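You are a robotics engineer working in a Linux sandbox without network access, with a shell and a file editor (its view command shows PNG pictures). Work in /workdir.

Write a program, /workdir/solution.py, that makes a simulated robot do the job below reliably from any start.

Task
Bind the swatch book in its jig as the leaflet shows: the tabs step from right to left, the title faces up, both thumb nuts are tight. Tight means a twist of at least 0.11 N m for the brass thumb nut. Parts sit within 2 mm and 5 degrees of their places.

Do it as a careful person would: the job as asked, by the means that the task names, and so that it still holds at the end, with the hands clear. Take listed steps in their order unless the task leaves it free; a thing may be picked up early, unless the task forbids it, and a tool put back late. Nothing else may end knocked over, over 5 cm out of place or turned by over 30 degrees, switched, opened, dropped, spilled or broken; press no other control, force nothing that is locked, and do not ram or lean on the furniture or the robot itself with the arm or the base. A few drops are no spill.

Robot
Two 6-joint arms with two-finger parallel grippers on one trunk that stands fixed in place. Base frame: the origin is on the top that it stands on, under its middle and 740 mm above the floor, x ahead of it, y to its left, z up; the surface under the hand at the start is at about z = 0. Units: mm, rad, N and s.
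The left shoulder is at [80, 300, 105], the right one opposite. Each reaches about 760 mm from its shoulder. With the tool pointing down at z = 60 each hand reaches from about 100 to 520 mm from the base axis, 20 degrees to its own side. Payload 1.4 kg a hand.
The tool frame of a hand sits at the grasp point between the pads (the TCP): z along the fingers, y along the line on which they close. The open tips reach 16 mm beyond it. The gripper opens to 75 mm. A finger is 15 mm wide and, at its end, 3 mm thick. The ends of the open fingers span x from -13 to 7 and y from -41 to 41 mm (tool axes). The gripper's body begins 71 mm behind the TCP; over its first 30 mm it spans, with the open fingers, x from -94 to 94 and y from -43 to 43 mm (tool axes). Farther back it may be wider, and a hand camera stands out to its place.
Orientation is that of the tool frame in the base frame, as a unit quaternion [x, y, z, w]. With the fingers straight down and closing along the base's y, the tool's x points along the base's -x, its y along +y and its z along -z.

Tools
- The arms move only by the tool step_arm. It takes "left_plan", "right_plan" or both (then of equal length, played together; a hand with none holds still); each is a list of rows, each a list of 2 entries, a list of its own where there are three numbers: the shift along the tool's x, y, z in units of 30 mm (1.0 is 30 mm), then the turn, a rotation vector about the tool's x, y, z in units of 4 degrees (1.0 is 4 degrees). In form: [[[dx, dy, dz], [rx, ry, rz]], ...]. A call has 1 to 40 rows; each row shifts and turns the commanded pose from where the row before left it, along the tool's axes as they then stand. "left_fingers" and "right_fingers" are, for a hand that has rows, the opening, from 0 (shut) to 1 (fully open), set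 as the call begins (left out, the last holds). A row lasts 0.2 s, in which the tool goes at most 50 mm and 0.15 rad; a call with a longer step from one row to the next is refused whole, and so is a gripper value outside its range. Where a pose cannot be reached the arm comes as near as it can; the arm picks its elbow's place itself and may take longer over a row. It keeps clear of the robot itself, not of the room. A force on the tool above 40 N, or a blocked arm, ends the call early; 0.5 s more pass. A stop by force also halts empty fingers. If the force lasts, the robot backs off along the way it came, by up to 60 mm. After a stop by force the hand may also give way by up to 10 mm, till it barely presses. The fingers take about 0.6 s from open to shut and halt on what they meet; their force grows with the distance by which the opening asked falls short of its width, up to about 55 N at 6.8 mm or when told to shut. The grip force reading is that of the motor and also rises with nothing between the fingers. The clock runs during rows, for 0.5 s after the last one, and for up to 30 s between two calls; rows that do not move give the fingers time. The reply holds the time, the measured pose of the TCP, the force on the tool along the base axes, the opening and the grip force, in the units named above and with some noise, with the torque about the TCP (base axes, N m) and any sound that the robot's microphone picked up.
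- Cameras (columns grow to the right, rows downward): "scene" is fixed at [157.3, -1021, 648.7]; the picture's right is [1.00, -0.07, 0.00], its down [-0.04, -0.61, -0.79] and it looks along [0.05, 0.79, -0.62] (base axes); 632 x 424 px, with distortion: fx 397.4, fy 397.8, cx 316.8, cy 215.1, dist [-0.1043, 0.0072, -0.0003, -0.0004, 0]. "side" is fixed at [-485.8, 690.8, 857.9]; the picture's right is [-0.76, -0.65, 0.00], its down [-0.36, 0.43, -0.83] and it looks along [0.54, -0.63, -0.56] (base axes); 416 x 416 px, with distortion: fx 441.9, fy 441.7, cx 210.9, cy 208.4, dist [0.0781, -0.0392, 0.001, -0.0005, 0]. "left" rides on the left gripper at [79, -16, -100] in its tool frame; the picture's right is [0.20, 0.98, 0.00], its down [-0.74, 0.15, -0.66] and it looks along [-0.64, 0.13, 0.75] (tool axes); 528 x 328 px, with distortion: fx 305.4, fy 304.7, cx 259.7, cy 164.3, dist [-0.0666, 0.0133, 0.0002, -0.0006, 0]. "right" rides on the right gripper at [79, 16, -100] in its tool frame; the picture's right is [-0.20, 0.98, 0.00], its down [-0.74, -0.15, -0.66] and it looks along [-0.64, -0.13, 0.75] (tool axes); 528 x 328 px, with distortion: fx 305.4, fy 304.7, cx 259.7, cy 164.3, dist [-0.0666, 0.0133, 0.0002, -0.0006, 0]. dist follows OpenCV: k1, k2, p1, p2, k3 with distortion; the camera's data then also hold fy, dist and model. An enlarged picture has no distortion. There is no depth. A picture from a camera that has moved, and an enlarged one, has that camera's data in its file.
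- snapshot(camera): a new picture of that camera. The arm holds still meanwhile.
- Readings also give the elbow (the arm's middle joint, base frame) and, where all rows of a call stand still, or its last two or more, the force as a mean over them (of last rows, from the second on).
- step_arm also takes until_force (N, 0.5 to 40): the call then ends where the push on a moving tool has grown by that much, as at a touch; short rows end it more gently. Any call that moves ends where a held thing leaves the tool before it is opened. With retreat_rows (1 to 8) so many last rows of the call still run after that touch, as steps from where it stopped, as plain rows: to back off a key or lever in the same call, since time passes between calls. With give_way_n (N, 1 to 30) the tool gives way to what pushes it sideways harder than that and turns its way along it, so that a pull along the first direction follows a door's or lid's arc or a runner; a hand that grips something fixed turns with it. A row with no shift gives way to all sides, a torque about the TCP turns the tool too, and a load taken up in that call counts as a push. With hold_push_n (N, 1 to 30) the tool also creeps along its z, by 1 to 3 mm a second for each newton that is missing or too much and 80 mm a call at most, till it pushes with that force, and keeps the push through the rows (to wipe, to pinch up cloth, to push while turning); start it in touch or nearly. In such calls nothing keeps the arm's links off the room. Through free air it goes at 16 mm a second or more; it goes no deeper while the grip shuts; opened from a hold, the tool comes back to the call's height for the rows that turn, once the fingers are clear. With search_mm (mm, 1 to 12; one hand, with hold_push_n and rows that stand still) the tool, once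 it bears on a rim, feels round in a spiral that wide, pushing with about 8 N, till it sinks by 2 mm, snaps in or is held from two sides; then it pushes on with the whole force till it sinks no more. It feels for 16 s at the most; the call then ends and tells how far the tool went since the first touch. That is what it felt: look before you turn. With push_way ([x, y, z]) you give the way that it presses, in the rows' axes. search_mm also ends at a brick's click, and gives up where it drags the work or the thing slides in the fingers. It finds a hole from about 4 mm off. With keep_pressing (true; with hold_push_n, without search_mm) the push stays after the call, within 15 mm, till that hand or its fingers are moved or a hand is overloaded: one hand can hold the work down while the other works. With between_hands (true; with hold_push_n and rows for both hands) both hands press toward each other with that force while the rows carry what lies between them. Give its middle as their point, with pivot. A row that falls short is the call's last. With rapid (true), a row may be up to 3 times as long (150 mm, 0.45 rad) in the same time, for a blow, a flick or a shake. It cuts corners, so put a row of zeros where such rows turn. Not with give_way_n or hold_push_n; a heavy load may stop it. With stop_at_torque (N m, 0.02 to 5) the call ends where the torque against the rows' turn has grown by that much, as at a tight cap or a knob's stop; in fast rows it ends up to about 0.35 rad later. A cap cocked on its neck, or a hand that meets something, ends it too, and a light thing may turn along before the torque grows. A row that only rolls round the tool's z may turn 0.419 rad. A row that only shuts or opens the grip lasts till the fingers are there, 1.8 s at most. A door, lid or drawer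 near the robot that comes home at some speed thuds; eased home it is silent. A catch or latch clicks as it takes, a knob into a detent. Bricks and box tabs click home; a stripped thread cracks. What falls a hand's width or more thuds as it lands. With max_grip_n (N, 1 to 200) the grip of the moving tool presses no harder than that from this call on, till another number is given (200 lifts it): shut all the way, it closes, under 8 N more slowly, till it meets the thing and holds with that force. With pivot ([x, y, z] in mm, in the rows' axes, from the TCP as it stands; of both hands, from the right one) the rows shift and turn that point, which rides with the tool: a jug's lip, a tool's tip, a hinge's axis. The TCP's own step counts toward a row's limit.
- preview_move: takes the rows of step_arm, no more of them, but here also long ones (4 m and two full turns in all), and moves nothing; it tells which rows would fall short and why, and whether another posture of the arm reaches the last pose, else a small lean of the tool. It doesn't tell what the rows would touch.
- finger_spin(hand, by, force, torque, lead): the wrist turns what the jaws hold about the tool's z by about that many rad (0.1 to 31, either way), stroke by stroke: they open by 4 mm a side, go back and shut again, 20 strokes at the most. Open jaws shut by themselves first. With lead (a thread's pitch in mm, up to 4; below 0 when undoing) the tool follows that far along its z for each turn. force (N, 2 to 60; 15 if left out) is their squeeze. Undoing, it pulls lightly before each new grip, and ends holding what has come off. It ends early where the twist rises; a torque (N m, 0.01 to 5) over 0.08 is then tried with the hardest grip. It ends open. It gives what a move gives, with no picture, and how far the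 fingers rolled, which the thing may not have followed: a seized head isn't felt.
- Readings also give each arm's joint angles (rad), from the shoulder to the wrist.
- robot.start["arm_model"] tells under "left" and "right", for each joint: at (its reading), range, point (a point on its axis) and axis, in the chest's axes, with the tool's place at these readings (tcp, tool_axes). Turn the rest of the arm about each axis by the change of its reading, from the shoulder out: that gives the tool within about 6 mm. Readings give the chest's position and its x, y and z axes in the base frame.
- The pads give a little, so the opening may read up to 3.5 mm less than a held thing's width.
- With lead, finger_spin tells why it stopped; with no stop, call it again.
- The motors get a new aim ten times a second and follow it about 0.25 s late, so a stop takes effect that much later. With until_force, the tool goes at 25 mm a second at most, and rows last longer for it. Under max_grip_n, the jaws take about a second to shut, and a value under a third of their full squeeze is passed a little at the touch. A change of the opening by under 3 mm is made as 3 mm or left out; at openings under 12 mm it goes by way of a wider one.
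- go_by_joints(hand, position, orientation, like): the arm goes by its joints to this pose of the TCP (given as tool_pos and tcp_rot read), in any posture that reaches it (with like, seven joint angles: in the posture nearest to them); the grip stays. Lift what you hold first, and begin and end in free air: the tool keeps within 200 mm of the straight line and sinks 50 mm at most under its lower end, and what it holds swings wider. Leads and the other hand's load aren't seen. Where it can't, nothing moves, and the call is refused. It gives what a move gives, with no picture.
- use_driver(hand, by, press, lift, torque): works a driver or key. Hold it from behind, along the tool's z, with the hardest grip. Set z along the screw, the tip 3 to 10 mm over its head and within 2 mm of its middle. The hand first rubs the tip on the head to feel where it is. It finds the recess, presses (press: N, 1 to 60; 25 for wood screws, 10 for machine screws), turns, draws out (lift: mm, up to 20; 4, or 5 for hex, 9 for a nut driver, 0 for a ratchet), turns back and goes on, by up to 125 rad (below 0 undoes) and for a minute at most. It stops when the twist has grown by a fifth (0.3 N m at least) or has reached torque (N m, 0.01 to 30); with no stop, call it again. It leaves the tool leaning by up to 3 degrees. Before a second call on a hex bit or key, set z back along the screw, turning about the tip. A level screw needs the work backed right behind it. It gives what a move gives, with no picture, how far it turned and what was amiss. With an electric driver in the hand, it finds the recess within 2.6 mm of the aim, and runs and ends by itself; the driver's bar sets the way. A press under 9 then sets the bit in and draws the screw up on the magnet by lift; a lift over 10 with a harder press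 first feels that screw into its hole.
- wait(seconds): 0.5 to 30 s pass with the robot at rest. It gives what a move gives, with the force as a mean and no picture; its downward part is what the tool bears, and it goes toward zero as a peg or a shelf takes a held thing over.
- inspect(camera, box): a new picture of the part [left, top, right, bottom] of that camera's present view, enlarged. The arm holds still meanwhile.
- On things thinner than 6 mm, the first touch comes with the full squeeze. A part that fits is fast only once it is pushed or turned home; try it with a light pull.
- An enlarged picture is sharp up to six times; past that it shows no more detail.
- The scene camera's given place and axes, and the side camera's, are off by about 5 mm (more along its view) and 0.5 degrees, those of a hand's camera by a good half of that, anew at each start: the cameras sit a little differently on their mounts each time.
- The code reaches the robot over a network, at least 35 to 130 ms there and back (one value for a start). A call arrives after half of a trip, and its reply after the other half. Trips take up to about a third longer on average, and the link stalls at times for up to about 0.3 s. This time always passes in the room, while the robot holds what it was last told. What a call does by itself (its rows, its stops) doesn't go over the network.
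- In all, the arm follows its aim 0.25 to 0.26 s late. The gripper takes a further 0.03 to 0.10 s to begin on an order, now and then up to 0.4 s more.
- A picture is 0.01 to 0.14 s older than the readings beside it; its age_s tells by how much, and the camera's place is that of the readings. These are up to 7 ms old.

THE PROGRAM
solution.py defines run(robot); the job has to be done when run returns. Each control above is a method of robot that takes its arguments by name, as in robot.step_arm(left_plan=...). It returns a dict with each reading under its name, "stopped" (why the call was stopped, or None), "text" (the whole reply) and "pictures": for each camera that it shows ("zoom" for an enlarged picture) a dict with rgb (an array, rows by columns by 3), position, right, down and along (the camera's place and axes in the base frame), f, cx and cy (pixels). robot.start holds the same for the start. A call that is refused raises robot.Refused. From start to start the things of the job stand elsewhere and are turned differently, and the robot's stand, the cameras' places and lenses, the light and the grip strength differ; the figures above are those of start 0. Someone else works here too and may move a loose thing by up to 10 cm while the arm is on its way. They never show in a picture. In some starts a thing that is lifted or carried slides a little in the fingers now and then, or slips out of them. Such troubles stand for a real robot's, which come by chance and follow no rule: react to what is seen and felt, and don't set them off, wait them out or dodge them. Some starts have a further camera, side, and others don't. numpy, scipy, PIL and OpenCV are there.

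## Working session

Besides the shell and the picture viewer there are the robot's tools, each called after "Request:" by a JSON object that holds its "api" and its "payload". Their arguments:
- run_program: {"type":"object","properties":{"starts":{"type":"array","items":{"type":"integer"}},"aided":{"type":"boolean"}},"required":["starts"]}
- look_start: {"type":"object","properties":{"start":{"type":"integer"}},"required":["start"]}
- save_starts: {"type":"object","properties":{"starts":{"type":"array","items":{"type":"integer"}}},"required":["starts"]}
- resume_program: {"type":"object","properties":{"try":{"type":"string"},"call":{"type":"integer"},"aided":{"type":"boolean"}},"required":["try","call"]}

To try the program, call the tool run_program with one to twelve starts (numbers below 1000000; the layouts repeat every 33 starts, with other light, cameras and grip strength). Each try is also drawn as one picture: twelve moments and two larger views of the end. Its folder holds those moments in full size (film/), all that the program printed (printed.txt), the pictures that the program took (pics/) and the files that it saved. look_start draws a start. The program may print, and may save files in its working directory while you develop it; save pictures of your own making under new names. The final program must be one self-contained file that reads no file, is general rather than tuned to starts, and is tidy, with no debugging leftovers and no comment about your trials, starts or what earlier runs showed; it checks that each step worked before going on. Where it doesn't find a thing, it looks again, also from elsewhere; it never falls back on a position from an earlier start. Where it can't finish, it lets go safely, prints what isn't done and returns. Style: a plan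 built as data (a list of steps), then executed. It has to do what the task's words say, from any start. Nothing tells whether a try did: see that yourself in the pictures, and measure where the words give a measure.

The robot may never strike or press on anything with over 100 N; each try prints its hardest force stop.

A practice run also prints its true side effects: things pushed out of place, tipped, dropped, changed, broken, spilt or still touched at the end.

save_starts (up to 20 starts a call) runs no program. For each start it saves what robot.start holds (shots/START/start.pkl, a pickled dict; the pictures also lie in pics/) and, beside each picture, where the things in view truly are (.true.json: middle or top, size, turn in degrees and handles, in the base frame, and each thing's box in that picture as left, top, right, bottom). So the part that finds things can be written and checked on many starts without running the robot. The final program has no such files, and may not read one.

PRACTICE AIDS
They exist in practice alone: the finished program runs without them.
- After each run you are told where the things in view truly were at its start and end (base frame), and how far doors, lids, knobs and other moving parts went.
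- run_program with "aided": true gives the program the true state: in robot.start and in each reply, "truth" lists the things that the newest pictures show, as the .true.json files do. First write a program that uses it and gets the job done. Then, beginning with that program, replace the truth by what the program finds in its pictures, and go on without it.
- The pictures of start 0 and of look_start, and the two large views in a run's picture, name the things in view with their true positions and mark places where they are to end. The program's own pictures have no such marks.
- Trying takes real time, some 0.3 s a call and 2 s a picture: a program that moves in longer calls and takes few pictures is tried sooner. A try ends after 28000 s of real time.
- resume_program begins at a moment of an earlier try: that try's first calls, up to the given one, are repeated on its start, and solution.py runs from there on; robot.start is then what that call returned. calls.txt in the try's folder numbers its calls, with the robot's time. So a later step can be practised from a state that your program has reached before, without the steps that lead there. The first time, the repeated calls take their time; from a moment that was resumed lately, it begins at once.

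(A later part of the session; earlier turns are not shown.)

```bash
cd /workdir && cat src/p3*.py
```

```text
# ---------------------------------------------------------------- the arm

class Trouble(Exception):
    """A step did not work out."""


class Stopped(Trouble):
    """The robot ended a move early."""


STILL = [[[0, 0, 0], [0, 0, 0]]] * 4


class Arm:
    """One arm with its camera.

    The joints stop short of their command by a lag that depends on the way they last turned, and read off their
    true angles. Both are learnt during the work: the lag from the readings, the offsets from the pictures.
    """

    def __init__(self, robot, side):
        self.robot, self.side = robot, side
        self.chain = Chain(robot.start, side)
        self.errors = np.zeros(9)
        self.sag = np.zeros(6)
        self.friction = np.array([0.009, 0.018, 0.017, 0.02, 0.015, 0.017])
        self.way = np.ones(6)
        self.command = None
        self.read(robot.start)
        self.first_view = View(robot.start['pictures'][side], self)
        self.mount = self.given_mount = inv(self.tool) @ camera_of(robot.start['pictures'][side])
        self.parked = False

    def read(self, reply):
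        self.reply = reply
        self.gap = reply[self.side + '_finger_gap']
        self.q = np.array(reply[self.side + '_joint angles'])[Chain.JOINTS]
        self.refine(pose(Rotation.from_quat(reply[self.side + '_tcp_rot']).as_matrix(), reply[self.side + '_tool_pos']), 0.0006)

    def refine(self, reading, doubt):
        """Correct the joint angles, which are good to so many rad, by a reading of the tool's pose."""
        place, jacobian = self.chain.motion(self.q)
        noise = np.repeat([0.1, 0.0007], 3)
        miss = np.r_[reading[:3, 3] - place[:3, 3], turn_vector(reading[:3, :3] @ place[:3, :3].T)] / noise
        jacobian = jacobian / noise[:, None]
        self.q = self.q + np.linalg.solve(jacobian.T @ jacobian + np.eye(6) / doubt ** 2, jacobian.T @ miss)

    def tool_at(self, q):
        return shift(*self.errors[6:]) @ self.chain.forward(q + self.errors[:6])

    @property
    def tool(self):
        return self.tool_at(self.q)

    def solve(self, targets):
        """The joint readings at which the tool truly has a pose."""
        return self.chain.inverse(shift(*-self.errors[6:]) @ targets) - self.errors[:6]

    def sensitivity(self, q, place):
        """How a fixed thing seems to shift and turn, in its own axes, with each of the arm's errors."""
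        jacobian = self.chain.motion(q + self.errors[:6])[1]
        jacobian[:3] += np.cross(jacobian[3:].T, place[:3, 3] - self.tool_at(q)[:3, 3]).T
        return -np.kron(np.eye(2), place[:3, :3].T) @ np.c_[jacobian, np.eye(6, 3)]

    def within_limits(self, q, margin=0.02):
        return np.clip(q, self.chain.limits[0] + margin, self.chain.limits[1] - margin)

    def synchronise(self):
        """Set the commanded pose to where the tool is, so that it is known again."""
        command = self.within_limits(self.q + self.sag)
        place = self.chain.forward(command)
        self.read(self.robot.go_by_joints(hand=self.side, position=place[:3, 3].tolist(),
                                          orientation=Rotation.from_matrix(place[:3, :3]).as_quat().tolist(),
                                          like=list(self.reply[self.side + '_joint angles'])))
        self.command = command

    def play(self, commands, speed=45.0, gap=None, **options):
        """Run the joint commands, at so many mm a row, and let the arm come to rest."""
        if self.command is None:
            self.synchronise()
        rows, command, last = [], self.command, self.chain.forward(self.command)
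        for goal in map(self.within_limits, commands):
            change = goal - command
            stride = np.abs(self.chain.motion(command + change / 2)[1] @ change)
            count = int(1.15 * max(np.linalg.norm(stride[:3]) / speed, np.linalg.norm(stride[3:]) / 0.13, np.abs(change).max() / 0.14)) + 1
            for k in range(count):
                place = self.chain.forward(command + change * (k + 1) / count)
                step = offset(inv(last) @ place)
                rows.append([(step[:3] / 30).tolist(), (step[3:] / (4 * DEG)).tolist()])
                last = place
            command = goal
        rows += STILL
        if gap is not None:
            options[self.side + '_fingers'] = min(1.0, gap / 75)
        self.command = None
        for k in range(0, len(rows), 40):
            self.read(self.robot.step_arm(**{self.side + '_plan': rows[k:k + 40]}, **options))
            extra = [l for l in self.reply['text'].split('\n') if not l.startswith(('time_s', 'left_', 'right_', 'chest', 'right joints allow', 'left joints allow'))]  # DEBUG
            if extra: dbg('TEXT', self.side, extra, self.q, command)  # DEBUG
            if self.reply['stopped']:
                raise Stopped(f"the {self.side} arm was stopped: {self.reply['stopped']}")
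            if 'out of reach' in self.reply['text']:
                raise Trouble(f'the {self.side} arm fell short')
        if np.abs(self.q - command).max() > 0.15:
            dbg('ASTRAY', self.side, self.q, command, len(rows))  # DEBUG
            raise Trouble(f'the {self.side} arm did not follow')
        self.command = command

    def go(self, path, free=True, **options):
        """Take the joints through these readings, allowing for their lag, which a move in free air corrects."""
        if np.isnan(path).any():
            raise Trouble(f'the {self.side} arm cannot reach that far')
        self.parked = False
        commands, last = [], self.q
        for q in path:
            change = q - last
            self.way = np.where(np.abs(change) > 0.002, np.sign(change), self.way)
            commands.append(q + self.sag + self.way * self.friction)
            last = q
        self.play(commands, **options)
        if free:
            miss = np.clip(last - self.q, -0.02, 0.02) * (np.abs(change) > 0.008) * (self.command == commands[-1])
            self.sag = self.sag + 0.5 * miss
            self.friction = self.friction + 0.15 * miss * self.way

    def overhead(self, target, height):
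        """Joint readings with the tool at least that high over a pose; it leans outward where it must."""
        q = self.solve(shift(z=max(0, height - target[2, 3])) @ target)
        if np.isnan(q).any():
            q = self.solve(target) - (0, (height - target[2, 3]) / 400, 0, 0, 0, 0)
        return self.within_limits(q, 0.06)

    def travel(self, target, height=90, **options):
        """Up, across and down to a pose."""
        self.go([self.overhead(self.tool, height), self.overhead(target, height), self.overhead(target, 0)], **options)

    def settle(self, target):
        """Come down to a pose from just above it, every joint turning the way it will turn further down."""
        goal = self.solve(target)
        above = self.solve(shift(z=6) @ target)
        way = np.where([0, 1, 1, 1, 0, 0], np.sign(goal - above), 1)
        self.go([above - way * (0.012, 0.006, 0.006, 0.012, 0.012, 0.012), goal], speed=6)

    def line_up(self, path):
        """Come to the start of a path of joint readings, every joint turning the way it will turn along it."""
        self.go([path[0] - 0.012 * np.where(path[2] < path[0] - 0.002, -1, 1), path[0]], speed=6)

    def rise(self, height, speed=12):
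        self.go([self.overhead(self.tool, self.tool[2, 3] + height)], speed=speed, free=False)

    def creep(self, target, speed=4):
        """A short move that carries on from the last one: each joint keeps the lag that it has."""
        change = self.solve(target) - self.q
        if np.isnan(change).any():
            raise Trouble(f'the {self.side} arm cannot reach that far')
        if self.command is None:
            self.synchronise()
        way = np.where(np.abs(change) > 0.005, np.sign(change), self.way)
        step = np.where(way * change > 0, change, 0) + (way - self.way) * self.friction
        self.way = way
        self.play([self.command + step], speed)

    def sink(self, target, give=4.0):
        """Go down to a pose in short moves. Where something holds the tool back by so many mm, stop and tell so."""
        held_back = 0.0
        while (height := self.tool[2, 3] - target[2, 3]) > 0.5:
            aim = height - np.clip(0.6 * height, min(height, 2.5), 6)
            self.creep(shift(z=aim) @ target)
            held_back = max(0, held_back + self.tool[2, 3] - target[2, 3] - aim)
            dbg('     sink', aim, self.tool[:3, 3] - target[:3, 3], held_back, self.reply[self.side + '_ft_force'])  # DEBUG
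            if held_back > give + (0 if self.reply[self.side + '_ft_force'][2] > 5.5 else 5):
                return False
        return True

    def grip(self, gap):
        self.read(self.robot.step_arm(**{self.side + '_plan': STILL, self.side + '_fingers': gap / 75}))
        if self.reply['stopped']:
            self.command = None

    def masked(self, picture):
        was = self.tool  # DEBUG
        self.refine(camera_of(picture) @ inv(self.given_mount), 0.003)
        if np.linalg.norm(self.tool[:3, 3] - was[:3, 3]) > 0.4: dbg('       crept', self.tool[:3, 3] - was[:3, 3])  # DEBUG
        view = View(picture, self)
        view.hide([carry(inv(self.mount), solid) for solid in finger_solids(self.gap)])
        return view

    def look(self):
        return self.masked(self.robot.snapshot(camera=self.side)['pictures'][self.side])

    def zoom(self, point, width):
        """An enlarged picture of so many mm around a point of the room."""
        lens, point = self.first_view, carry(inv(self.tool @ self.mount), point)
        size = lens.size * np.clip(lens.focal[0] * width / point[2] / lens.size[0], 1 / 6, 1)
        corner = np.clip(lens.project(point) - size / 2, 0, lens.size - size)
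        box = [int(side) for side in np.r_[corner, corner + size]]
        return self.masked(self.robot.inspect(camera=self.side, box=box)['pictures']['zoom'])

    def find_mount(self, view):
        """Find where the camera truly sits from the fingertips in a view."""
        doubt = variances(4, 4, 4, 0.005, 0.005, 0.005)
        fit = max((fit_outline(view, inv(self.mount) @ shift(x, y, z), finger_outline(self.gap), (3, 1.5, 0.7, 0.5), doubt)
                   for x in (-6, 0, 6) for y in (-4, 0, 4) for z in (-4, 4)), key=lambda fit: fit.count)
        if fit.share > 0.85:
            self.mount = inv(fit.place)
        return fit.share > 0.85
```

```bash
cd /workdir && cat src/p4.py src/p5.py
```

```text
# ---------------------------------------------------------------- the things and the map

class Thing:
    """A part or the jig. Its place is None till it has been found."""

    def __init__(self, name, kind, size, outline, tab=None):
        self.name, self.kind, self.size, self.outline, self.tab = name, kind, size, outline, tab
        self.place = None
        self.loose = kind not in ('jig', 'post')
        self.round = kind in ('washer', 'nut')
        self.support = SLAT_TOP if kind in ('board', 'washer') else 0.0

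    def covers(self, points, margin=0):
        """Which points of the room lie over it, or within a margin of it."""
        return (np.abs(carry(inv(self.place), points)[..., :2]) < self.size[:2] / 2 + margin).all(-1)

    def solids(self):
        """Convex pieces that cover it."""
        if self.kind != 'board':
            return [np.vstack([arc((0, 0, z), self.size[0] / 2, 16)[:, :3] for z in (0, self.size[2])])]
        body = box_corners(BOARD * (-0.5, -0.5, 0), BOARD * (0.5, 0.5, 1))
        return [body] if self.tab is None else [body, box_corners(*tab_box(self.tab))]


class Map:
    """A Kalman filter over the arms' errors and the places of all things."""

    def __init__(self, arms, things):
        self.slots, end = {}, 0
        for member, size in [(arm, 9) for arm in arms] + [(thing, 6) for thing in things]:
            self.slots[member], end = slice(end, end + size), end + size
        self.spread = np.zeros((end, end))
        self.last_seen_from = {arm: arm.q for arm in arms}
        for arm in arms:
            self.loosen(arm, [0.03] * 6 + [8, 8, 4])

    def loosen(self, member, sigmas):
        self.spread[self.slots[member], self.slots[member]] += variances(*sigmas)

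    def put(self, thing, place, sigmas):
        """Take a thing to be at a new place, give or take so much along and about its axes."""
        thing.place = place
        self.spread[self.slots[thing]] = self.spread[:, self.slots[thing]] = 0
        self.loosen(thing, sigmas)

    def effect(self, view, place, thing=None):
        effect = np.zeros((6, len(self.spread)))
        effect[:, self.slots[view.arm]] = view.arm.sensitivity(view.q, place)
        if thing:
            effect[:, self.slots[thing]] = np.eye(6)
        return effect

    def doubt(self, view, place, thing=None):
        """The covariance of a pose as that view's camera sees it."""
        moved = min(1.0, np.abs(view.q - self.last_seen_from[view.arm]).max())
        self.last_seen_from[view.arm] = view.q
        self.loosen(view.arm, np.sqrt(moved) * np.repeat([0.004, 0.7], (6, 3)))
        effect = self.effect(view, place, thing)
        play = effect[:, self.slots[view.arm]] * np.repeat([0.0007, 0.1], (6, 3))
        return effect @ self.spread @ effect.T + play @ play.T

    def measure(self, view, thing, reaches, starts=(np.eye(4),), outline=None):
        """The best fit of a thing in a view, from several starts around its expected pose."""
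        expected, doubt = inv(view.camera) @ thing.place, self.doubt(view, thing.place, thing)
        return max((fit_outline(view, expected, outline or thing.outline, reaches, doubt, expected @ start) for start in starts),
                   key=lambda fit: fit.count - 0.1 * surprise(fit))

    def correct(self, effect, doubt, change, spread=0.0):
        gain = self.spread @ effect.T @ np.linalg.inv(doubt)
        self.spread -= gain @ (doubt - spread) @ gain.T
        self.spread = (self.spread + self.spread.T) / 2
        change = gain @ change
        for member, slot in self.slots.items():
            if isinstance(member, Arm):
                member.errors = member.errors + change[slot]
            elif member.place is not None:
                member.place = member.place @ nudge(change[slot])

    def learn(self, view, thing, fit):
        self.correct(self.effect(view, thing.place, thing), fit.prior, fit.change, fit.spread)
        if thing.loose:
            self.level(thing)

    def level(self, thing):
        """Take a thing to lie flat on the slats or on the table, if it seems to; its usual support is the likelier."""
        effect = np.eye(len(self.spread))[self.slots[thing]][2:5]
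        doubt = effect @ self.spread @ effect.T + variances(0.2, 0.002, 0.002)
        misses = [offset(inv(thing.place) @ levelled(thing.place, z))[2:5] for z in (thing.support, SLAT_TOP - thing.support)]
        odds = [miss @ np.linalg.solve(doubt + variances(1.0, 0.02, 0.02), miss) for miss in misses] + np.array([0, 10])
        if odds.min() < 22:
            self.correct(effect, doubt, misses[odds.argmin()])


def surprise(fit):
    return fit.change @ np.linalg.solve(fit.prior, fit.change)


# ---------------------------------------------------------------- finding things

TABLE = np.stack(np.meshgrid(np.arange(-40, 760, 2.0), np.arange(-860, 660, 2.0), [0.0], indexing='ij'), -1)[:, :, 0]
ANYWHERE = (40, 40, 8, 0.08, 0.08, 0.2)


def plain_patches(view, tolerance):
    """The borders, as points of the room, and the masks of the patches of even colour in a view."""
    smooth = cv2.GaussianBlur(np.log(view.image + 25), (0, 0), 1.0)
    slope = np.sqrt((cv2.Sobel(smooth, -1, 1, 0) ** 2 + cv2.Sobel(smooth, -1, 0, 1) ** 2).mean(2)) / 8
    even = (slope < tolerance + 1.5 * np.median(slope)) & (view.hidden == 0)
    count, labels, stats, _ = cv2.connectedComponentsWithStats(even.astype(np.uint8), connectivity=4)
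    for label in 1 + np.flatnonzero(stats[1:, cv2.CC_STAT_AREA] > 300):
        mask = (labels == label).astype(np.uint8)
        border = max(cv2.findContours(mask, cv2.RETR_EXTERNAL, cv2.CHAIN_APPROX_SIMPLE)[0], key=len)
        yield view.ground(border, SLAT_TOP)[:, :2].astype(np.float32), mask


def oblong_guesses(view, width):
    """For each patch that may be the top of a board of that width, the poses that the board could have."""
    for tolerance in (0.01, 0.035):
        for border, _ in plain_patches(view, tolerance):
            centre, (long, short), angle = cv2.minAreaRect(border)
            if long < short:
                long, short, angle = short, long, angle + 90
            if 95 < long < 175 and width - 24 < short < width + 22:
                spare = BOARD[0] - long - 6
                yield [shift(*centre, 0, angle * DEG + flip) @ shift(along, short / 2 + 3 - width / 2)
                       for flip in (0, np.pi) for along in ((0,) if spare < 8 else (-spare / 2, spare / 2))]


def recognise(view, place, boards):
    """Which board has that pose in the camera's frame: the one whose tab, or title, shows there."""
    def tone(xs, ys):
        pixels = view.project(carry(place, [(x, y, BOARD[2]) for x in xs for y in ys]))
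        shown = view.shows(pixels)
        return np.median(np.log(view.sample(pixels[shown])[0] + 25), 0) if shown.mean() > 0.5 else np.full(3, np.nan)

    body = tone((-65, -55, -25, -10, 10, 25, 55, 65), [9])
    if np.linalg.norm(tone(range(-50, 51, 10), (-19, -12, -6)) - body) > 0.5:
        return next(board for board in boards if board.tab is None)
    matches = [board for board in boards if board.tab is not None
               and np.linalg.norm(tone(board.tab + np.array((-3.5, 0, 3.5)), (-25, -28, -30)) - body) < 0.2]
    return matches[0] if len(matches) == 1 else None


def round_guesses(view, kind):
    """Places for a washer, which is bluer than all around it, or for a nut, which is yellower."""
    z, sign, least = (SLAT_TOP, 1, 0.05) if kind == 'washer' else (0, -1, 0.18)
    pixels = view.pixels(TABLE + (0, 0, z + 5))
    colour = np.log(view.sample(pixels) + 25)
    hue = sign * cv2.GaussianBlur(colour[..., 2] - colour[..., 0], (0, 0), 0.8)
    hue[~view.shows(pixels)] = np.nan
    ways = [np.array([np.cos(angle), np.sin(angle)]) for angle in np.arange(12) * np.pi / 6]
    steps = np.stack([np.roll(hue, np.round(3.3 * way).astype(int), (0, 1)) - np.roll(hue, np.round(8 * way).astype(int), (0, 1))
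                      for way in ways])
    score = cv2.GaussianBlur(np.sort(np.nan_to_num(steps), 0)[2], (0, 0), 0.7)
    peaks = np.argwhere((score > least) & (score == cv2.dilate(score, np.ones((11, 11)))))
    return [shift(*TABLE[i, j, :2], z) for i, j in peaks]


def bare_table(view):
    """Where a view shows the bare table."""
    mask = np.zeros_like(view.hidden)
    for border, patch in plain_patches(view, 0.025):
        if cv2.contourArea(border) > 25000:
            mask |= patch
    pixels = view.pixels(TABLE)
    return view.shows(pixels) & (view.sample(pixels, mask) > 0)

# ---------------------------------------------------------------- the survey

def surveying(bearing, hand):
    """A posture in which the camera looks straight down from high up, clear of the fingers to one side."""
    return np.array([bearing, -0.1, 1.62, 1.45, 1.57 + 0.7 * hand, -1.57 * hand])


LOOKOUTS = {'right': [surveying(bearing, 1) for bearing in (-1.0, -0.6, -0.2, 0.2, 0.6, 1.0, 1.4)]
            + [surveying(bearing, -1) for bearing in (0.5, 0.15)],
            'left': [surveying(bearing, 1) for bearing in (-0.2, 0.2, 0.6, 1.0, 1.4)]
            + [surveying(bearing, -1) for bearing in (0.5, 0.15)]}
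OTHER_LOOKOUTS = np.array([(0, 0, 0, 0, 0, 0), (-0.2, 0.15, -0.25, 0, 0, 0), (-0.1, -0.15, 0.1, 0, 0, 0)])
TUCKED = np.array([0.0, 1.55, 1.45, 1.57, 0.0])
PARKED = np.array([-0.7, -0.3, 1.9, 1.45, 1.57, 0.0])


def around(step, count=1):
    grid = step * np.arange(-count, count + 1)
    return [shift(x, y) for x in grid for y in grid]


class Workplace:
    """The arms, the things, and what is known of their places."""

    def __init__(self, robot, parts):
        self.robot, self.parts = robot, parts
        self.arms = [Arm(robot, side) for side in ('right', 'left')]
        self.jig = Thing('jig', 'jig', np.array([230.0, 90.0, 8.0]), jig_outline([]))
        self.post = Thing('post', 'post', np.array([5.0, 5.0, POSTS[0, 2]]), post_outline)
        self.things = [self.jig] + parts
        self.map = Map(self.arms, self.things + [self.post])
        self.bare = np.zeros(TABLE.shape[:2], bool)
        self.extent = [arm.chain.foot for arm in self.arms]
        self.surveys = 0

    def raise_arm(self, arm, posture, **options):
        """Take an arm up from the table to a posture."""
        path = [posture]
        if arm.tool[2, 3] < 170:
            path = [arm.overhead(arm.tool, 110), np.r_[arm.q[0], TUCKED], posture]
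        arm.go(path, **options)

    def park(self, arm):
        if not arm.parked:
            self.raise_arm(arm, PARKED)
            arm.parked = True

    def engage(self, arm):
        """Clear the way for one arm."""
        for other in self.arms:
            if other is not arm:
                self.park(other)

    def look_from(self, arm, posture):
        self.engage(arm)
        self.raise_arm(arm, posture, gap=0)

    def survey(self):
        """Look over the table from above, each time from other places, and put all loose things on the map."""
        change = OTHER_LOOKOUTS[self.surveys % len(OTHER_LOOKOUTS)]
        self.surveys += 1
        for part in self.parts:
            if part.loose:
                part.place = None
        views = []
        for arm in self.arms:
            for posture in LOOKOUTS[arm.side]:
                self.look_from(arm, posture + change)
                views.append(arm.look())
                self.sight_oblongs(views[-1])
        for view in views:
            if any(thing.place is None and not thing.round for thing in self.things):
                self.sight_oblongs(view)
        self.bare = np.any([bare_table(view) for view in views], 0)
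        pickle.dump([(v.arm.side, v.q, v.image.astype(np.uint8), v.hidden) for v in views], open('sv%d.pkl' % self.surveys, 'wb'))  # DEBUG
        for kind in ('nut', 'washer'):
            self.sight_rounds(views, [part for part in self.parts if part.kind == kind])
        dbg('SURVEY', [(t.name[:6], None if t.place is None else np.round(offset(t.place) * D6)[[0, 1, 2, 5]].astype(int).tolist()) for t in self.things])  # DEBUG
        for thing in self.things:
            if thing.place is not None:
                self.extent += list(carry(thing.place, box_corners(-thing.size / 2, thing.size / 2))[:, :2])

    def free_spots(self, part):
        """Poses on the bare table, amid the work, in which a part and the fingers have room; and a cost for each."""
        bare = self.bare.copy()
        for other in self.things:
            if other.place is not None and other is not part:
                bare &= ~other.covers(TABLE, 6)
        clearance = 2 * cv2.distanceTransform(np.pad(bare, 1).astype(np.uint8), cv2.DIST_L2, 5)[1:-1, 1:-1]
        hull = cv2.convexHull(np.array(self.extent, np.float32))
        spots = np.array([shift(x, y, 0, yaw) for x, y, _ in TABLE[::7, ::7][clearance[::7, ::7] > 44]
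                          if cv2.pointPolygonTest(hull, (x, y), True) > 45
                          for yaw in ([0] if part.round else np.arange(0, 360, 15) * DEG)]).reshape(-1, 4, 4)
        room = np.full(len(spots), 70.0)
        for along in [0] if part.round else (-48, -24, 0, 24, 48):
            cells = np.round(((spots @ (along, 0, 0, 1))[:, :2] - TABLE[0, 0, :2]) / 2).astype(int)
            room = np.minimum(room, clearance[tuple(np.clip(cells, 0, np.array(bare.shape) - 1).T)])
        return spots[room > 44], (70 - room[room > 44]) / 8

    def guess(self, view, place, outline, reaches, start=None):
        """Fit an outline about a place where nothing is on the map yet."""
        return fit_outline(view, inv(view.camera) @ place, outline, reaches,
                           self.map.doubt(view, place) + variances(*ANYWHERE), start)

    def sight(self, view, thing, seen):
        """Correct the map by a thing's pose in the camera's frame, or put the thing there."""
        place = view.camera @ seen
        fit = None if thing.place is None else self.map.measure(view, thing, (2, 1), [inv(thing.place) @ place])
        if fit is None or fit.share < 0.7 or surprise(fit) > 40:
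            place = levelled(place, thing.support)
            check = self.guess(view, place, thing.outline, (2, 1), seen)
            if check.share < 0.75 or not (thing.loose or thing.place is None):
                return False
            self.map.put(thing, place, ANYWHERE if thing.loose else (40, 40, 0.1, 0.001, 0.001, 0.2))
            fit = self.map.measure(view, thing, (2, 1), [inv(place) @ view.camera @ check.place])
        self.map.learn(view, thing, fit)
        return True

    def sight_oblongs(self, view):
        """Find the jig and the loose boards that a view shows, and tell which."""
        boards = [part for part in self.parts if part.kind == 'board']
        seen = []
        for width, height, outline, least in ((56, 0, self.jig.outline, 150), (BOARD[1], SLAT_TOP, plain_outline, 80)):
            for places in oblong_guesses(view, width):
                if any(thing.covers(places[0][:3, 3]) for thing in seen):
                    continue
                fit = max((self.guess(view, shift(z=height) @ place, outline, (8, 4, 2, 1)) for place in places),
                          key=lambda fit: fit.count)
                if fit.share > 0.78 and fit.count > least:
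                    thing = recognise(view, fit.place, boards) if outline is plain_outline else self.jig
                    if thing and (thing.loose or thing is self.jig) and self.sight(view, thing, fit.place):
                        seen.append(thing)
        return seen

    def sight_rounds(self, views, parts):
        """Find those of the washers, or of the nuts, that have no place; an enlarged picture confirms each."""
        def is_known(view, place):
            point = view.pixels(place[:3, 3])
            return any(np.linalg.norm(view.pixels(part.place[:3, 3]) - point) < 16 * view.focal[0] / view.camera[2, 3]
                       for part in parts if part.place is not None)

        if all(part.place is not None for part in parts):
            return
        outline = parts[0].outline
        fits = [(view, self.guess(view, place, outline, (3, 1.5))) for view in views for place in round_guesses(view, parts[0].kind)]
        for view, fit in sorted(fits, key=lambda pair: -pair[1].share * pair[1].count):
            wanted = next((part for part in parts if part.place is None), None)
            place = levelled(view.camera @ fit.place)
            if wanted and fit.share > 0.78 and not is_known(view, place):
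                if np.abs(view.arm.q - view.q).max() > 0.01 or view.arm.parked:
                    self.look_from(view.arm, view.q)
                close = view.arm.zoom(place[:3, 3], 80)
                fit = max((self.guess(close, place @ start, outline, (3, 1.5, 1)) for start in around(4)), key=lambda fit: fit.count)
                dbg('round', wanted.name, place[:3, 3], fit.share, fit.count, (close.camera @ fit.place)[:3, 3])  # DEBUG
                if fit.share > 0.75 and -25 < (close.camera @ fit.place)[2, 3] < 30:
                    self.sight(close, wanted, fit.place)

    def track(self, view, thing, step, least, count=1):
        """Look for a thing within some steps of where the map has it, and correct the map if it is there."""
        fit = self.map.measure(view, thing, (step, max(step / 2, 1), 0.8), around(step, count))
        good = fit.share > least and fit.count > 20 and surprise(fit) < 40
        dbg('  track', thing.name, fit.change * D6, '%.2f' % fit.share, fit.count, 's%.0f' % surprise(fit), 'sd', np.sqrt(np.diag(fit.prior))[:3], np.sqrt(np.diag(fit.spread))[:3], good)  # DEBUG
        pic(thing.name, view, [(fit.place, thing.outline, G_ if good else R_)])  # DEBUG
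        if good:
            self.map.learn(view, thing, fit)
        return good
```

```bash
cd /workdir && cat src/p6.py src/p7.py
```

```text
# ---------------------------------------------------------------- choosing arm, grip and way

Route = namedtuple('Route', 'arm grip spot')
FINGERS_DOWN = pose(np.diag([1.0, -1.0, -1.0]), (0, 0, FINGER_END))
RELAY_COST = 12.0
STROKE = 1.85


def grips_of(part):
    """Ways to hold a part with the fingertips level with its underside: the tool's pose in its frame, and a cost."""
    sites = [(0, 0, 0)]
    if part.kind == 'board':
        sites = [(x, yaw, abs(x * np.cos(yaw) - 14) / 30) for x in (-25, -13, 13, 25) for yaw in (0, np.pi)
                 if part.tab is None or abs(x - part.tab) > 22]
    return [(shift(x, 0, 6.5 * np.sin(tilt), yaw) @ pose(turn([0, tilt, 0]), (0, 0, 0)) @ FINGERS_DOWN, cost + 8 * tilt + 12 * tilt ** 2)
            for x, yaw, cost in sites for tilt in np.array([0, 8, 16, 24]) * DEG]


def stance(arm, part, places):
    """A part's poses as an arm is to take them: a round part counts as facing the arm's foot."""
    if not part.round:
        return places
    places = np.array(places)
    x = unit(np.concatenate([arm.chain.foot - places[..., :2, 3], 0 * places[..., :1, 3]], -1))
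    places[..., :3, :3] = np.stack([x, np.cross((0, 0, 1), x), x * 0 + (0, 0, 1)], -1)
    return places


def effort(arm, tools):
    """How awkward poses of the tool, and those a little higher, are for an arm; infinite if it cannot take them."""
    room = (np.linalg.norm(tools[..., :2, 3] - arm.chain.foot, axis=-1) - 120) / 200
    for rise in (0, 25):
        q = arm.solve(shift(z=rise) @ tools)
        room = np.minimum(room, np.minimum(arm.chain.slack(q), np.nan_to_num(q[..., 2] - 0.42)))
    return np.where(room > 0.06, 0.25 / np.maximum(room, 0.06), np.inf)


def plan_route(arms, part, goals, spots, spot_costs):
    """The arm and grip to pick a part with, and the spot to set it down at if that grip cannot take it to the goals."""
    holds = [(arm, grip, cost) for arm in arms for grip, cost in grips_of(part)]

    def costs(places, twist=0.0):
        return np.array([cost + effort(arm, stance(arm, part, places) @ shift(yaw=twist) @ grip) for arm, grip, cost in holds])

    twists = (-STROKE, 0, STROKE) if part.kind == 'nut' else (0,)
    upright = np.array([part.kind != 'nut' or grip[2, 2] < -0.999 for _, grip, _ in holds])
    direct = np.where(upright, np.hstack([costs(np.array(goals), twist) for twist in twists]).max(1), np.inf)
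    at_spots, remaining = costs(spots), direct
    for _ in range(2):
        by_spots = at_spots + spot_costs + RELAY_COST + (at_spots + remaining[:, None]).min(0)
        remaining = np.minimum(direct, by_spots.min(1, initial=np.inf))
    total = costs(part.place[None])[:, 0] + remaining
    best = total.argmin()
    if np.isinf(total[best]):
        raise Trouble(f'no arm can bring the {part.name} to the jig')
    return Route(*holds[best][:2], None if direct[best] <= remaining[best] else spots[by_spots[best].argmin()])


# ---------------------------------------------------------------- handling the parts

POST_TOP = POSTS[0, 2]
THREAD_LENGTH = 4.5
NUT_GRIP = shift(z=4.5) @ FINGERS_DOWN
NUT_OPENING = 44
PRESS = np.array([0, 0, 1.5])
TWIST = 0.16
MOST_STROKES = 20


class Binder(Workplace):
    """Brings the parts to the jig. While a part is in the hand, grip is the tool's pose in the part's frame."""

    def __init__(self, robot, parts):
        super().__init__(robot, parts)
        self.arm = self.part = self.grip = None
        self.stack = []

    def look_at(self, part, place):
        return self.arm.zoom(place[:3, 3], 62) if part.round else self.arm.look()

    def pick(self, part, route):
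        arm = self.arm = route.arm
        self.engage(arm)

        def over(height):
            return shift(z=height) @ stance(arm, part, part.place) @ route.grip

        self.map.loosen(part, (1, 1, 0.1, 0.001, 0.001, 0.01))
        arm.travel(over(45), gap=part.size[1] + 18)
        view = arm.zoom(part.place[:3, 3], 90) if part.round else arm.look()
        if not self.track(view, part, 5, 0.75):
            part.place = None
            if part.round:
                self.sight_rounds([arm.look()], [other for other in self.parts if other.kind == part.kind])
            else:
                self.sight_oblongs(view)
            raise Trouble(f'the {part.name} is not where it was')
        for _ in range(3):
            arm.settle(over(10))
            if not self.track(self.look_at(part, part.place), part, 2, 0.7):
                raise Trouble(f'the {part.name} is not clear to see')
            if apart(arm.tool, over(10)) < 1.5:
                break
        on_table = part.place[2, 3] < 3
        depth = -3.5 if part.kind == 'nut' else 1.5 if on_table else 1.0 if part.kind == 'board' else -0.7
        arm.sink(over(-depth), give=3)
        dbg('  down', (inv(over(0)) @ arm.tool)[:3, 3], arm.reply[arm.side + '_ft_force'], part.place[:3, 3])  # DEBUG
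        grip = inv(stance(arm, part, part.place)) @ arm.tool
        grip = pose(route.grip[:3, :3], grip[:3, 3] * (1, 0, 1))
        arm.grip(0)
        dbg('  gap', arm.gap)  # DEBUG
        if abs(arm.gap - part.size[1] + 1.3) > 2.2:
            arm.grip(part.size[1] + 18)
            raise Trouble(f'the fingers missed the {part.name}')
        self.part, self.grip = part, grip
        arm.rise(25)

    @property
    def held(self):
        """The pose in the room of the part in the hand."""
        return self.arm.tool @ inv(self.grip)

    def check_hold(self):
        """See how the part sits in the fingers. Gives the view, with the part masked."""
        arm, part = self.arm, self.part
        if arm.gap < part.size[1] - 5:
            raise Trouble(f'the {part.name} has left the fingers')
        view = self.look_at(part, self.held)
        expected, doubt = inv(self.grip @ arm.mount), variances(2, 0.5, 1.5, 0.02, 0.06, 0.02)
        fit = fit_outline(view, expected, part.outline, (1.5, 0.7, 0.5), doubt)
        if fit.share < 0.8:
            starts = [expected @ nudge([x, 0, z, 0, tilt, 0]) for x in (-6, -3, 0, 3, 6) for z in (-2, 0, 2) for tilt in (-0.15, 0, 0.15)]
            fit = max((fit_outline(view, expected, part.outline, (3, 1.5, 0.7), 4 * doubt, start) for start in starts),
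                      key=lambda fit: fit.count - 0.1 * surprise(fit))
        dbg('  hold', fit.change * D6, '%.2f' % fit.share, fit.count, arm.gap)  # DEBUG
        if fit.share < 0.85 or np.abs(fit.change[:3]).max() > 2: pic('hold', view, [(fit.place, part.outline, G_)])  # DEBUG
        if fit.share < 0.65:
            raise Trouble(f'the {part.name} does not show in the fingers')
        self.grip = inv(arm.mount @ fit.place)
        return self.without_part(view)

    def without_part(self, view):
        view.hide([carry(inv(self.grip @ self.arm.mount), solid) for solid in self.part.solids()], 0.8)
        return view

    def let_go(self):
        """Open the fingers and lift them off the part, which stays where it is."""
        arm, part = self.arm, self.part
        self.map.put(part, self.held, (3, 3, 3, 0.04, 0.04, 0.04))
        arm.grip(part.size[1] + 10)
        self.part = None
        arm.rise(30)

    def set_down(self, spot):
        arm, part = self.arm, self.part
        self.check_hold()
        target = stance(arm, part, spot) @ self.grip
        arm.travel(shift(z=18) @ target)
        arm.sink(shift(z=-12) @ target)
        dbg('  set', (inv(target) @ arm.tool)[:3, 3], arm.reply[arm.side + '_ft_force'])  # DEBUG
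        self.let_go()
        self.map.put(part, levelled(part.place, 0), (4, 4, 0.3, 0.003, 0.003, 0.04))

    def in_room(self, seat):
        """Where a seat truly is; that of a round part goes by the post as last seen."""
        return self.post.place @ shift(z=seat[2, 3]) if self.part.round else self.jig.place @ seat

    def seat_pose(self, place, height):
        """The tool's pose that holds the part over a place, with its underside at that height."""
        return stance(self.arm, self.part, levelled(place, height)) @ self.grip

    def misalignment(self, seat):
        """How far the holes of the part in the hand are from the axes of their posts."""
        holes = np.zeros((1, 3)) if self.part.round else HOLES
        return (carry(self.held, holes) - carry(self.in_room(seat), holes))[:, :2]

    def see_book(self, step, least, count=1):
        """Take the hand's bearings from the jig or, with a round part, from the front cover."""
        view = self.check_hold()
        if self.part.round:
            return self.track(self.without_part(self.arm.look()), self.stack[-1], step, least, count)
        return self.track(view, self.jig, step, least, count)

    def approach(self, seat):
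        """Bring the part to where the camera sees the posts past it, and find them."""
        def lookout():
            place = self.jig.place @ seat
            return self.seat_pose(place, POST_TOP + 28) if self.part.round else self.seat_pose(place @ shift(y=-42), POST_TOP + 14)

        arm = self.arm
        arm.travel(lookout())
        if not self.see_book(4, 0.75, 2):
            self.map.loosen(arm, [0.008] * 6 + [3, 3, 3])
            if not self.see_book(4, 0.65, 4):
                raise Trouble('the book is not clear to see')
        if self.part.round:
            if apart(arm.tool, lookout()) > 3:
                arm.settle(lookout())
                self.see_book(2, 0.65)
            self.map.put(self.post, levelled(self.jig.place @ seat, 0), (3, 3, 0.3, 0.002, 0.002, 0.002))
            if not self.track(self.without_part(arm.zoom(carry(self.post.place, (0, 0, POST_TOP)), 62)), self.post, 2, 0.8):
                raise Trouble('the post is not clear to see')

    def align(self, seat):
        """Hold the part just over the posts, in line with them."""
        arm = self.arm
        for count in range(12):
            arm.settle(self.seat_pose(self.in_room(seat), POST_TOP + 3))
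            allowed = 0.6 + 0.04 * count
            dbg('  settle', self.misalignment(seat).ravel(), self.held[2, 3])  # DEBUG
            if np.linalg.norm(self.misalignment(seat), axis=1).max() < allowed + 0.2:
                self.see_book(2, 0.62)
                dbg('  seen', self.misalignment(seat).ravel(), self.held[2, 3])  # DEBUG
                if np.linalg.norm(self.misalignment(seat), axis=1).max() < allowed:
                    return

    def lower(self, height, give=4.0):
        """Lower the part straight till its underside is at that height; tell if it got there."""
        return self.arm.sink(shift(z=height - self.held[2, 3]) @ self.arm.tool, give)

    def bring(self, part, seat):
        """Get a part into the hand that can take it to its seat, by way of the table where that is needed."""
        for _ in range(4):
            if self.part is part:
                return
            if part.place is None or self.jig.place is None:
                self.survey()
                if part.place is None or self.jig.place is None:
                    raise Trouble(f'the {part.name if part.place is None else "jig"} is not to be seen')
            place = self.jig.place @ seat
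            goals = [place, levelled(place, POST_TOP), levelled(place @ shift(y=0 if part.round else -42), POST_TOP)]
            route = plan_route(self.arms, part, goals, *self.free_spots(part))
            dbg('route', part.name, offset(part.place) * D6, route.arm.side, offset(route.grip @ inv(FINGERS_DOWN)) * D6, None if route.spot is None else offset(route.spot)[[0, 1, 5]] * D6[[0, 1, 5]], 't', route.arm.reply['time_s'])  # DEBUG
            self.pick(part, route)
            if route.spot is not None:
                self.set_down(route.spot)
        if self.part is not part:
            raise Trouble(f'the {part.name} cannot be brought to the jig')

    def set_on_posts(self, seat, depth):
        """Get the part in the hand over the posts' ends, and so many mm down on them."""
        for count in range(5):
            self.approach(seat)
            self.align(seat)
            self.lower(POST_TOP - 7)
            self.check_hold()
            dbg('  on posts', self.misalignment(seat).ravel(), self.held[2, 3], lean_of(self.held) / DEG, self.arm.reply[self.arm.side + '_ft_force'])  # DEBUG
            if self.held[2, 3] < POST_TOP - depth + 0.2 * count and lean_of(self.held) < (3 + count) * DEG:
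                return
            self.arm.rise(14, speed=6)
        raise Trouble(f'the {self.part.name} does not go on the posts')

    def check_seated(self, part, seat):
        """Make sure that a part which the fingers have left lies on its seat."""
        part.loose = False
        for step in (1.5, 3):
            self.map.put(part, self.jig.place @ seat, (1, 1, 1, 0.01, 0.01, 0.01))
            if self.track(self.look_at(part, part.place), part, step, 0.6):
                dbg('  seated', offset(inv(self.jig.place @ seat) @ part.place) * D6)  # DEBUG
                return
            self.arm.rise(20)
            self.map.loosen(self.arm, [0.004] * 6 + [2, 2, 2])
        part.loose, part.place = True, None
        raise Trouble(f'the {part.name} does not show on the posts')

    def thread(self, part, seat):
        """Bring a board or a washer down over the posts and leave it on the stack."""
        self.bring(part, seat)
        self.set_on_posts(seat, 3)
        tips = min(0, carry(self.grip, [(6, 0, FINGER_END), (-7, 0, FINGER_END)])[:, 2].min())
        height = seat[2, 3] - tips + 2
        self.lower(height, give=8)
        dbg('  rel', self.misalignment(seat).ravel(), self.held[2, 3] - height, self.arm.reply[self.arm.side + '_ft_force'])  # DEBUG
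        if self.held[2, 3] > height + 4:
            raise Trouble(f'the {part.name} sticks on the posts')
        self.let_go()
        self.check_seated(part, seat)
        if part.kind == 'board':
            self.stack.append(part)
            self.jig.outline = jig_outline([board.tab for board in self.stack])

    def orbit(self, nut, start, end, grip=NUT_GRIP, step=0.11):
        """Joint readings that swing the fingers about a nut's axis.

        Each end is the nut's position and an angle, which grows as the nut is tightened.
        """
        rows = np.linspace(start, end, int(abs(end[3] - start[3]) / step) + 3)
        return self.arm.solve(np.array([stance(self.arm, nut, shift(*row[:3])) @ shift(yaw=-row[3]) @ grip for row in rows]))

    def twist_of(self, nut):
        return -yaw_of(inv(stance(self.arm, nut, levelled(nut.place))) @ self.arm.tool @ inv(NUT_GRIP))

    def find_nut(self, nut):
        """The position of a nut on its post as the hand sees it now, which varies a little with the wrist's turn."""
        for step in (2.5, 5):
            view = self.arm.zoom(nut.place[:3, 3], 62)
            expected, doubt = inv(view.camera) @ nut.place, variances(3, 3, 0.5, 0.02, 0.02, 0.01)
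            fit = max((fit_outline(view, expected, nut.outline, (step, 1.5, 0.8), doubt, expected @ start) for start in around(step)),
                      key=lambda fit: fit.count - 0.1 * surprise(fit))
            dbg('  nut', fit.change * D6, '%.2f' % fit.share, fit.count); pic('nut', view, [(fit.place, nut.outline, G_)])  # DEBUG
            if fit.share > 0.7:
                nut.place = levelled(view.camera @ fit.place)
                return nut.place[:3, 3]
        raise Trouble(f'the {nut.name} does not show on its post')

    def start_thread(self, nut, seat):
        """Set a nut on its post and turn it in far enough to stay there."""
        self.bring(nut, seat)
        self.set_on_posts(seat, 1.7)
        centre = np.r_[self.post.place[:2, 3], self.held[2, 3]]
        self.arm.go(self.orbit(nut, np.r_[centre, 0], np.r_[centre - PRESS, STROKE], self.grip)[1:], free=False)
        self.let_go()
        self.check_seated(nut, shift(z=THREAD_LENGTH) @ seat)

    def stroke(self, nut, near, far, gently):
        """Grip a nut and turn it till the stroke ends or the twist rises; tell if the twist rose."""
        arm = self.arm
        arm.grip(0)
        if abs(arm.gap - nut.size[1] + 1.3) > 2.2:
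            raise Trouble(f'the fingers missed the {nut.name}')
        end = np.r_[near - PRESS, 0.9 - STROKE] if gently else np.r_[far - PRESS, STROKE]
        try:
            arm.go(self.orbit(nut, np.r_[near, -STROKE], end, step=0.04 if gently else 0.11)[1:], free=False, stop_at_torque=TWIST)
        except Stopped:
            if arm.gap < nut.size[1] - 5:
                raise
            return True
        finally:
            dbg('  stroke', gently, '%.2f' % self.twist_of(nut), (arm.tool @ inv(NUT_GRIP))[:3, 3] - far, None if arm.command is None else (arm.command - arm.q) * 100, arm.reply[arm.side + '_ft_force'], arm.reply[arm.side + '_wrist_torque'], arm.gap, arm.reply[arm.side + '_grasp_force'], 't', arm.reply['time_s'])  # DEBUG
            arm.grip(NUT_OPENING)
        return False

    def tighten(self, nut, seat):
        """Run a nut down stroke by stroke, till it sits on its washer and resists a second, gentle try as well."""
        arm = self.arm
        self.engage(arm)
        twist = np.clip(self.twist_of(nut), -STROKE, STROKE)
        arm.travel(stance(arm, nut, levelled(shift(z=25) @ nut.place)) @ shift(yaw=-twist) @ NUT_GRIP, gap=NUT_OPENING)
        near = far = self.find_nut(nut)
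        resisted = False
        for _ in range(MOST_STROKES):
            arm.synchronise()
            arm.go(self.orbit(nut, np.r_[(arm.tool @ inv(NUT_GRIP))[:3, 3], self.twist_of(nut)], np.r_[near, -STROKE])[1:], free=False)
            near = self.find_nut(nut)
            far = np.r_[far[:2], near[2]]
            for _ in range(3):
                arm.line_up(self.orbit(nut, np.r_[near, -STROKE], np.r_[far, STROKE]))
                dbg('  line', (arm.tool @ inv(NUT_GRIP))[:3, 3] - near, (arm.command - arm.q) * 100, 'z', near[2], 'sag', arm.sag * 100, 'fr', arm.friction * 100)  # DEBUG
                if np.linalg.norm((arm.tool @ inv(NUT_GRIP))[:3, 3] - near) < 2:
                    break
            before, resisted = resisted, self.stroke(nut, near, far, resisted)
            if before and resisted:
                break
            if not before and not resisted:
                far = self.find_nut(nut)
        height = self.find_nut(nut)[2]
        arm.rise(30)
        dbg('  nut height', height, resisted)  # DEBUG
        if not resisted or height > seat[2, 3] + 2.2:
            raise Trouble(f'the {nut.name} does not come tight on its washer')

    def screw(self, nut, seat):
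        """Screw a nut on its post and tighten it."""
        if not nut.loose:
            self.check_seated(nut, shift(z=nut.place[2, 3] - seat[2, 3]) @ seat)
        else:
            self.start_thread(nut, seat)
        self.tighten(nut, seat)

    def recover(self):
        """After trouble, lift the hand clear and take note of a part that has left it."""
        arm, part = self.arm, self.part
        if part and arm.gap < part.size[1] - 5:
            part.place = self.part = None
        if arm and arm.tool[2, 3] < POST_TOP + 45:
            arm.rise(POST_TOP + 50 - arm.tool[2, 3], speed=8)

    def put_back(self):
        """Lay the part in the hand on the nearest free spot of the table."""
        spots, costs = self.free_spots(self.part)
        costs = costs + effort(self.arm, stance(self.arm, self.part, spots) @ self.grip)
        if not np.isfinite(costs).any():
            raise Trouble(f'there is no room for the {self.part.name}')
        self.set_down(spots[costs.argmin()])

    def calibrate(self):
        """Find where each hand's camera truly sits; where the fingertips don't stand out, try again elsewhere."""
        for arm in self.arms:
            found = arm.find_mount(arm.first_view)
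            for posture in LOOKOUTS[arm.side][1:]:
                if not found:
                    self.engage(arm)
                    self.raise_arm(arm, posture, gap=60)
                    found = arm.find_mount(View(self.robot.snapshot(camera=arm.side)['pictures'][arm.side], arm))
            dbg('mount', found, offset(inv(arm.given_mount) @ arm.mount) * D6)  # DEBUG
```

```bash
cd /workdir && cat src/p8.py src/dbg.py src/e20.py src/e21.py
```

```text
# ---------------------------------------------------------------- the plan

Step = namedtuple('Step', 'part action seat')
ATTEMPTS = 6
COLOURS = ['black', 'purple', 'blue', 'teal', 'green', 'yellow', 'orange', 'red', 'white']


def make_plan():
    """The leaflet's steps: each part, what is done with it, and its seat in the jig's frame."""
    tabs = [(4 - k) * TAB_PITCH for k in range(len(COLOURS))]
    boards = [Thing(f'{colour} board', 'board', BOARD, board_outline(tab), tab) for colour, tab in zip(COLOURS, tabs)]
    boards.append(Thing('front cover', 'board', BOARD, board_outline(None)))
    top = layer(len(boards))
    plan = [Step(board, Binder.thread, shift(0, 6, layer(k))) for k, board in enumerate(boards)]
    for kind, size, outline, action, z in (('washer', WASHER, washer_outline, Binder.thread, top),
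                                           ('nut', NUT, nut_outline, Binder.screw, top + WASHER[2])):
        plan += [Step(Thing(f'{which} {kind}', kind, size, outline), action, shift(*post[:2], z))
                 for which, post in zip(('first', 'second'), POSTS)]
    return plan


def carry_out(binder, step):
    """Do a step, with fresh attempts after trouble; tell if it is done."""
    for attempt in range(ATTEMPTS):
        try:
            if attempt:
                binder.recover()
            if attempt % 2 == 0 and binder.part:
                binder.put_back()
            checkpoint(binder, step.part.name)  # DEBUG
            step.action(binder, step.part, step.seat)
            return True
        except (Trouble, binder.robot.Refused) as trouble:
            print(f'{step.part.name}, attempt {attempt + 1}: {trouble}')
            dbg('TROUBLE', step.part.name, attempt, trouble)  # DEBUG
            binder.robot.snapshot(camera='scene'); checkpoint(binder, 'trouble')  # DEBUG
    return False


def withdraw(binder):
    """Empty the hand and take both arms clear of the work."""
    actions = [binder.recover, lambda: binder.part and binder.put_back()] + [lambda arm=arm: binder.park(arm) for arm in binder.arms]
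    for action in actions:
        try:
            action()
        except (Trouble, binder.robot.Refused) as trouble:
            print(f'While withdrawing: {trouble}')


def run(robot):
    robot = Counted(robot); pickle.dump(robot.start, open('start.pkl', 'wb'))  # DEBUG
    plan = make_plan()
    binder = Binder(robot, [step.part for step in plan])
    binder.calibrate()
    execute(binder, plan)


def execute(binder, plan):
    while plan and carry_out(binder, plan[0]):
        plan.pop(0)
    withdraw(binder)
    print('Not done: ' + ', '.join(step.part.name for step in plan) if plan else 'The book is bound.')

import pickle, time
np.set_printoptions(precision=2,suppress=True,linewidth=200)
D6=np.array([1,1,1,1/DEG,1/DEG,1/DEG])
G_,R_=(0,255,0),(0,0,255)
LOG=open('log.txt','w'); NPIC=[0]
def dbg(*a):
    print(NPIC[0],*[round(float(x),2) if isinstance(x,(float,np.floating)) else x for x in a],file=LOG); LOG.flush()
def pic(name,view,items,s=1.5):
    im=cv2.resize(view.image[...,::-1].astype(np.uint8),None,fx=s,fy=s,interpolation=cv2.INTER_CUBIC)
    for place,outline,c in items:
        uv=view.project(carry(place,outline(inv(place)[:3,3])[:,:3]))
        for u in uv[view.shows(uv)]: cv2.circle(im,tuple(np.round(((u+.5)*s-.5)*16).astype(int)),14,c,-1,cv2.LINE_AA,4)
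    cv2.imwrite('d%03d_%s.jpg'%(NPIC[0],name.replace(' ','')),im); NPIC[0]+=1
class Counted:
    def __init__(s,robot,n=0): s._r=robot; s.n=n; s.start=robot.start; s.Refused=robot.Refused
    def __getattr__(s,k):
        f=getattr(s._r,k)
        def call(**a):
            s.n+=1; return f(**a)
        return call
AF='errors sag friction way command mount parked q gap reply'.split()
def checkpoint(W,tag):
    st=dict(arms=[{k:getattr(a,k) for k in AF} for a in W.arms],things=[(t.place,t.loose) for t in W.things],spread=W.map.spread,
            stack=len(W.stack),post=W.post.place,w={k:getattr(W,k) for k in 'bare extent surveys grip'.split()},arm=W.arms.index(W.arm) if W.arm else None,part=W.things.index(W.part) if W.part else None,n=W.robot.n,tag=tag)
    for a in st['arms']: a['reply']={k:v for k,v in a['reply'].items() if k!='pictures'}
    pickle.dump(st,open('ck_%d.pkl'%W.robot.n,'wb')); dbg('CK',tag,'call',W.robot.n,'t',max(a.reply['time_s'] for a in W.arms))
def restore(robot,plan,folder,n):
    st=pickle.load(open('/workdir/runs/%s/ck_%d.pkl'%(folder,n),'rb'))
    robot=Counted(robot,n); robot.start=pickle.load(open('/workdir/runs/%s/start.pkl'%folder,'rb')); pickle.dump(robot.start,open('start.pkl','wb'))
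    W=Binder(robot,[s.part for s in plan])
    for a,d in zip(W.arms,st['arms']): a.__dict__.update(d)
    for t,(p,l) in zip(W.things,st['things']): t.place,t.loose=p,l
    W.map.spread=st['spread']; W.__dict__.update(st['w']); W.map.last_seen_from={a:a.q for a in W.arms}
    W.arm=None if st['arm'] is None else W.arms[st['arm']]; W.part=None if st['part'] is None else W.things[st['part']]
    W.stack=W.parts[:st.get('stack',10)]; W.jig.outline=jig_outline([b.tab for b in W.stack]); W.post.place=st.get('post')
    if len(W.map.spread)<114: W.map.spread=np.pad(W.map.spread,(0,6))
    return W
def run(robot):
    plan=make_plan(); W=restore(robot,plan,'024_start0',562); A=W.arm
    for t in W.parts[:12]: t.loose=False
    execute(W,plan[12:])
def run(robot):
    plan=make_plan(); W=Binder(robot,[s.part for s in plan]); A=W.arms[0]; W.engage(A)
    def P(x,y,z,yaw,tilt):
        b=np.arctan2(A.chain.foot[1]-y,A.chain.foot[0]-x)
        return shift(x,y,z,b+yaw)@pose(turn([0,tilt,0]),(0,0,0))@FINGERS_DOWN
    out=[]
    def ask(tag,poses):
        last=A.chain.forward(A.command); rows=[]
        for p in poses:
            st=offset(inv(last)@p); rows.append([(st[:3]/30).tolist(),(st[3:]/(4*DEG)).tolist()]); last=p
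        try: t=robot.preview_move(right_plan=rows)['text']
        except robot.Refused as e: t='REFUSED '+str(e)
        out.append((tag,poses,t)); pickle.dump(out,open('probe.pkl','wb'))
    A.go([A.solve(P(330,-300,120,0,0))])
    for yaw in (-1.9,-1.5,-1.1,-.7,-.35,0,.35,.7,1.1,1.5,1.9):
        for tilt in (-20,-10,0,10,20):
            for z in (0,45,90):
                ask(('base',yaw,tilt,z),[P(60+r,-300,z,yaw,tilt*DEG) for r in range(260,59,-8)])
    A.go([A.solve(P(280,-100,120,0,0))])
    for y in (-170,-120,-70,-20,30,80,130):
        for yaw in (-1.6,-.8,0,.8,1.6):
            for tilt in (0,20):
                for z in (0,80):
                    ask(('mast',y,yaw,tilt,z),[P(x,y,z,yaw,tilt*DEG) for x in range(220,-1,-8)])
    print(out[80][2][:600])
```

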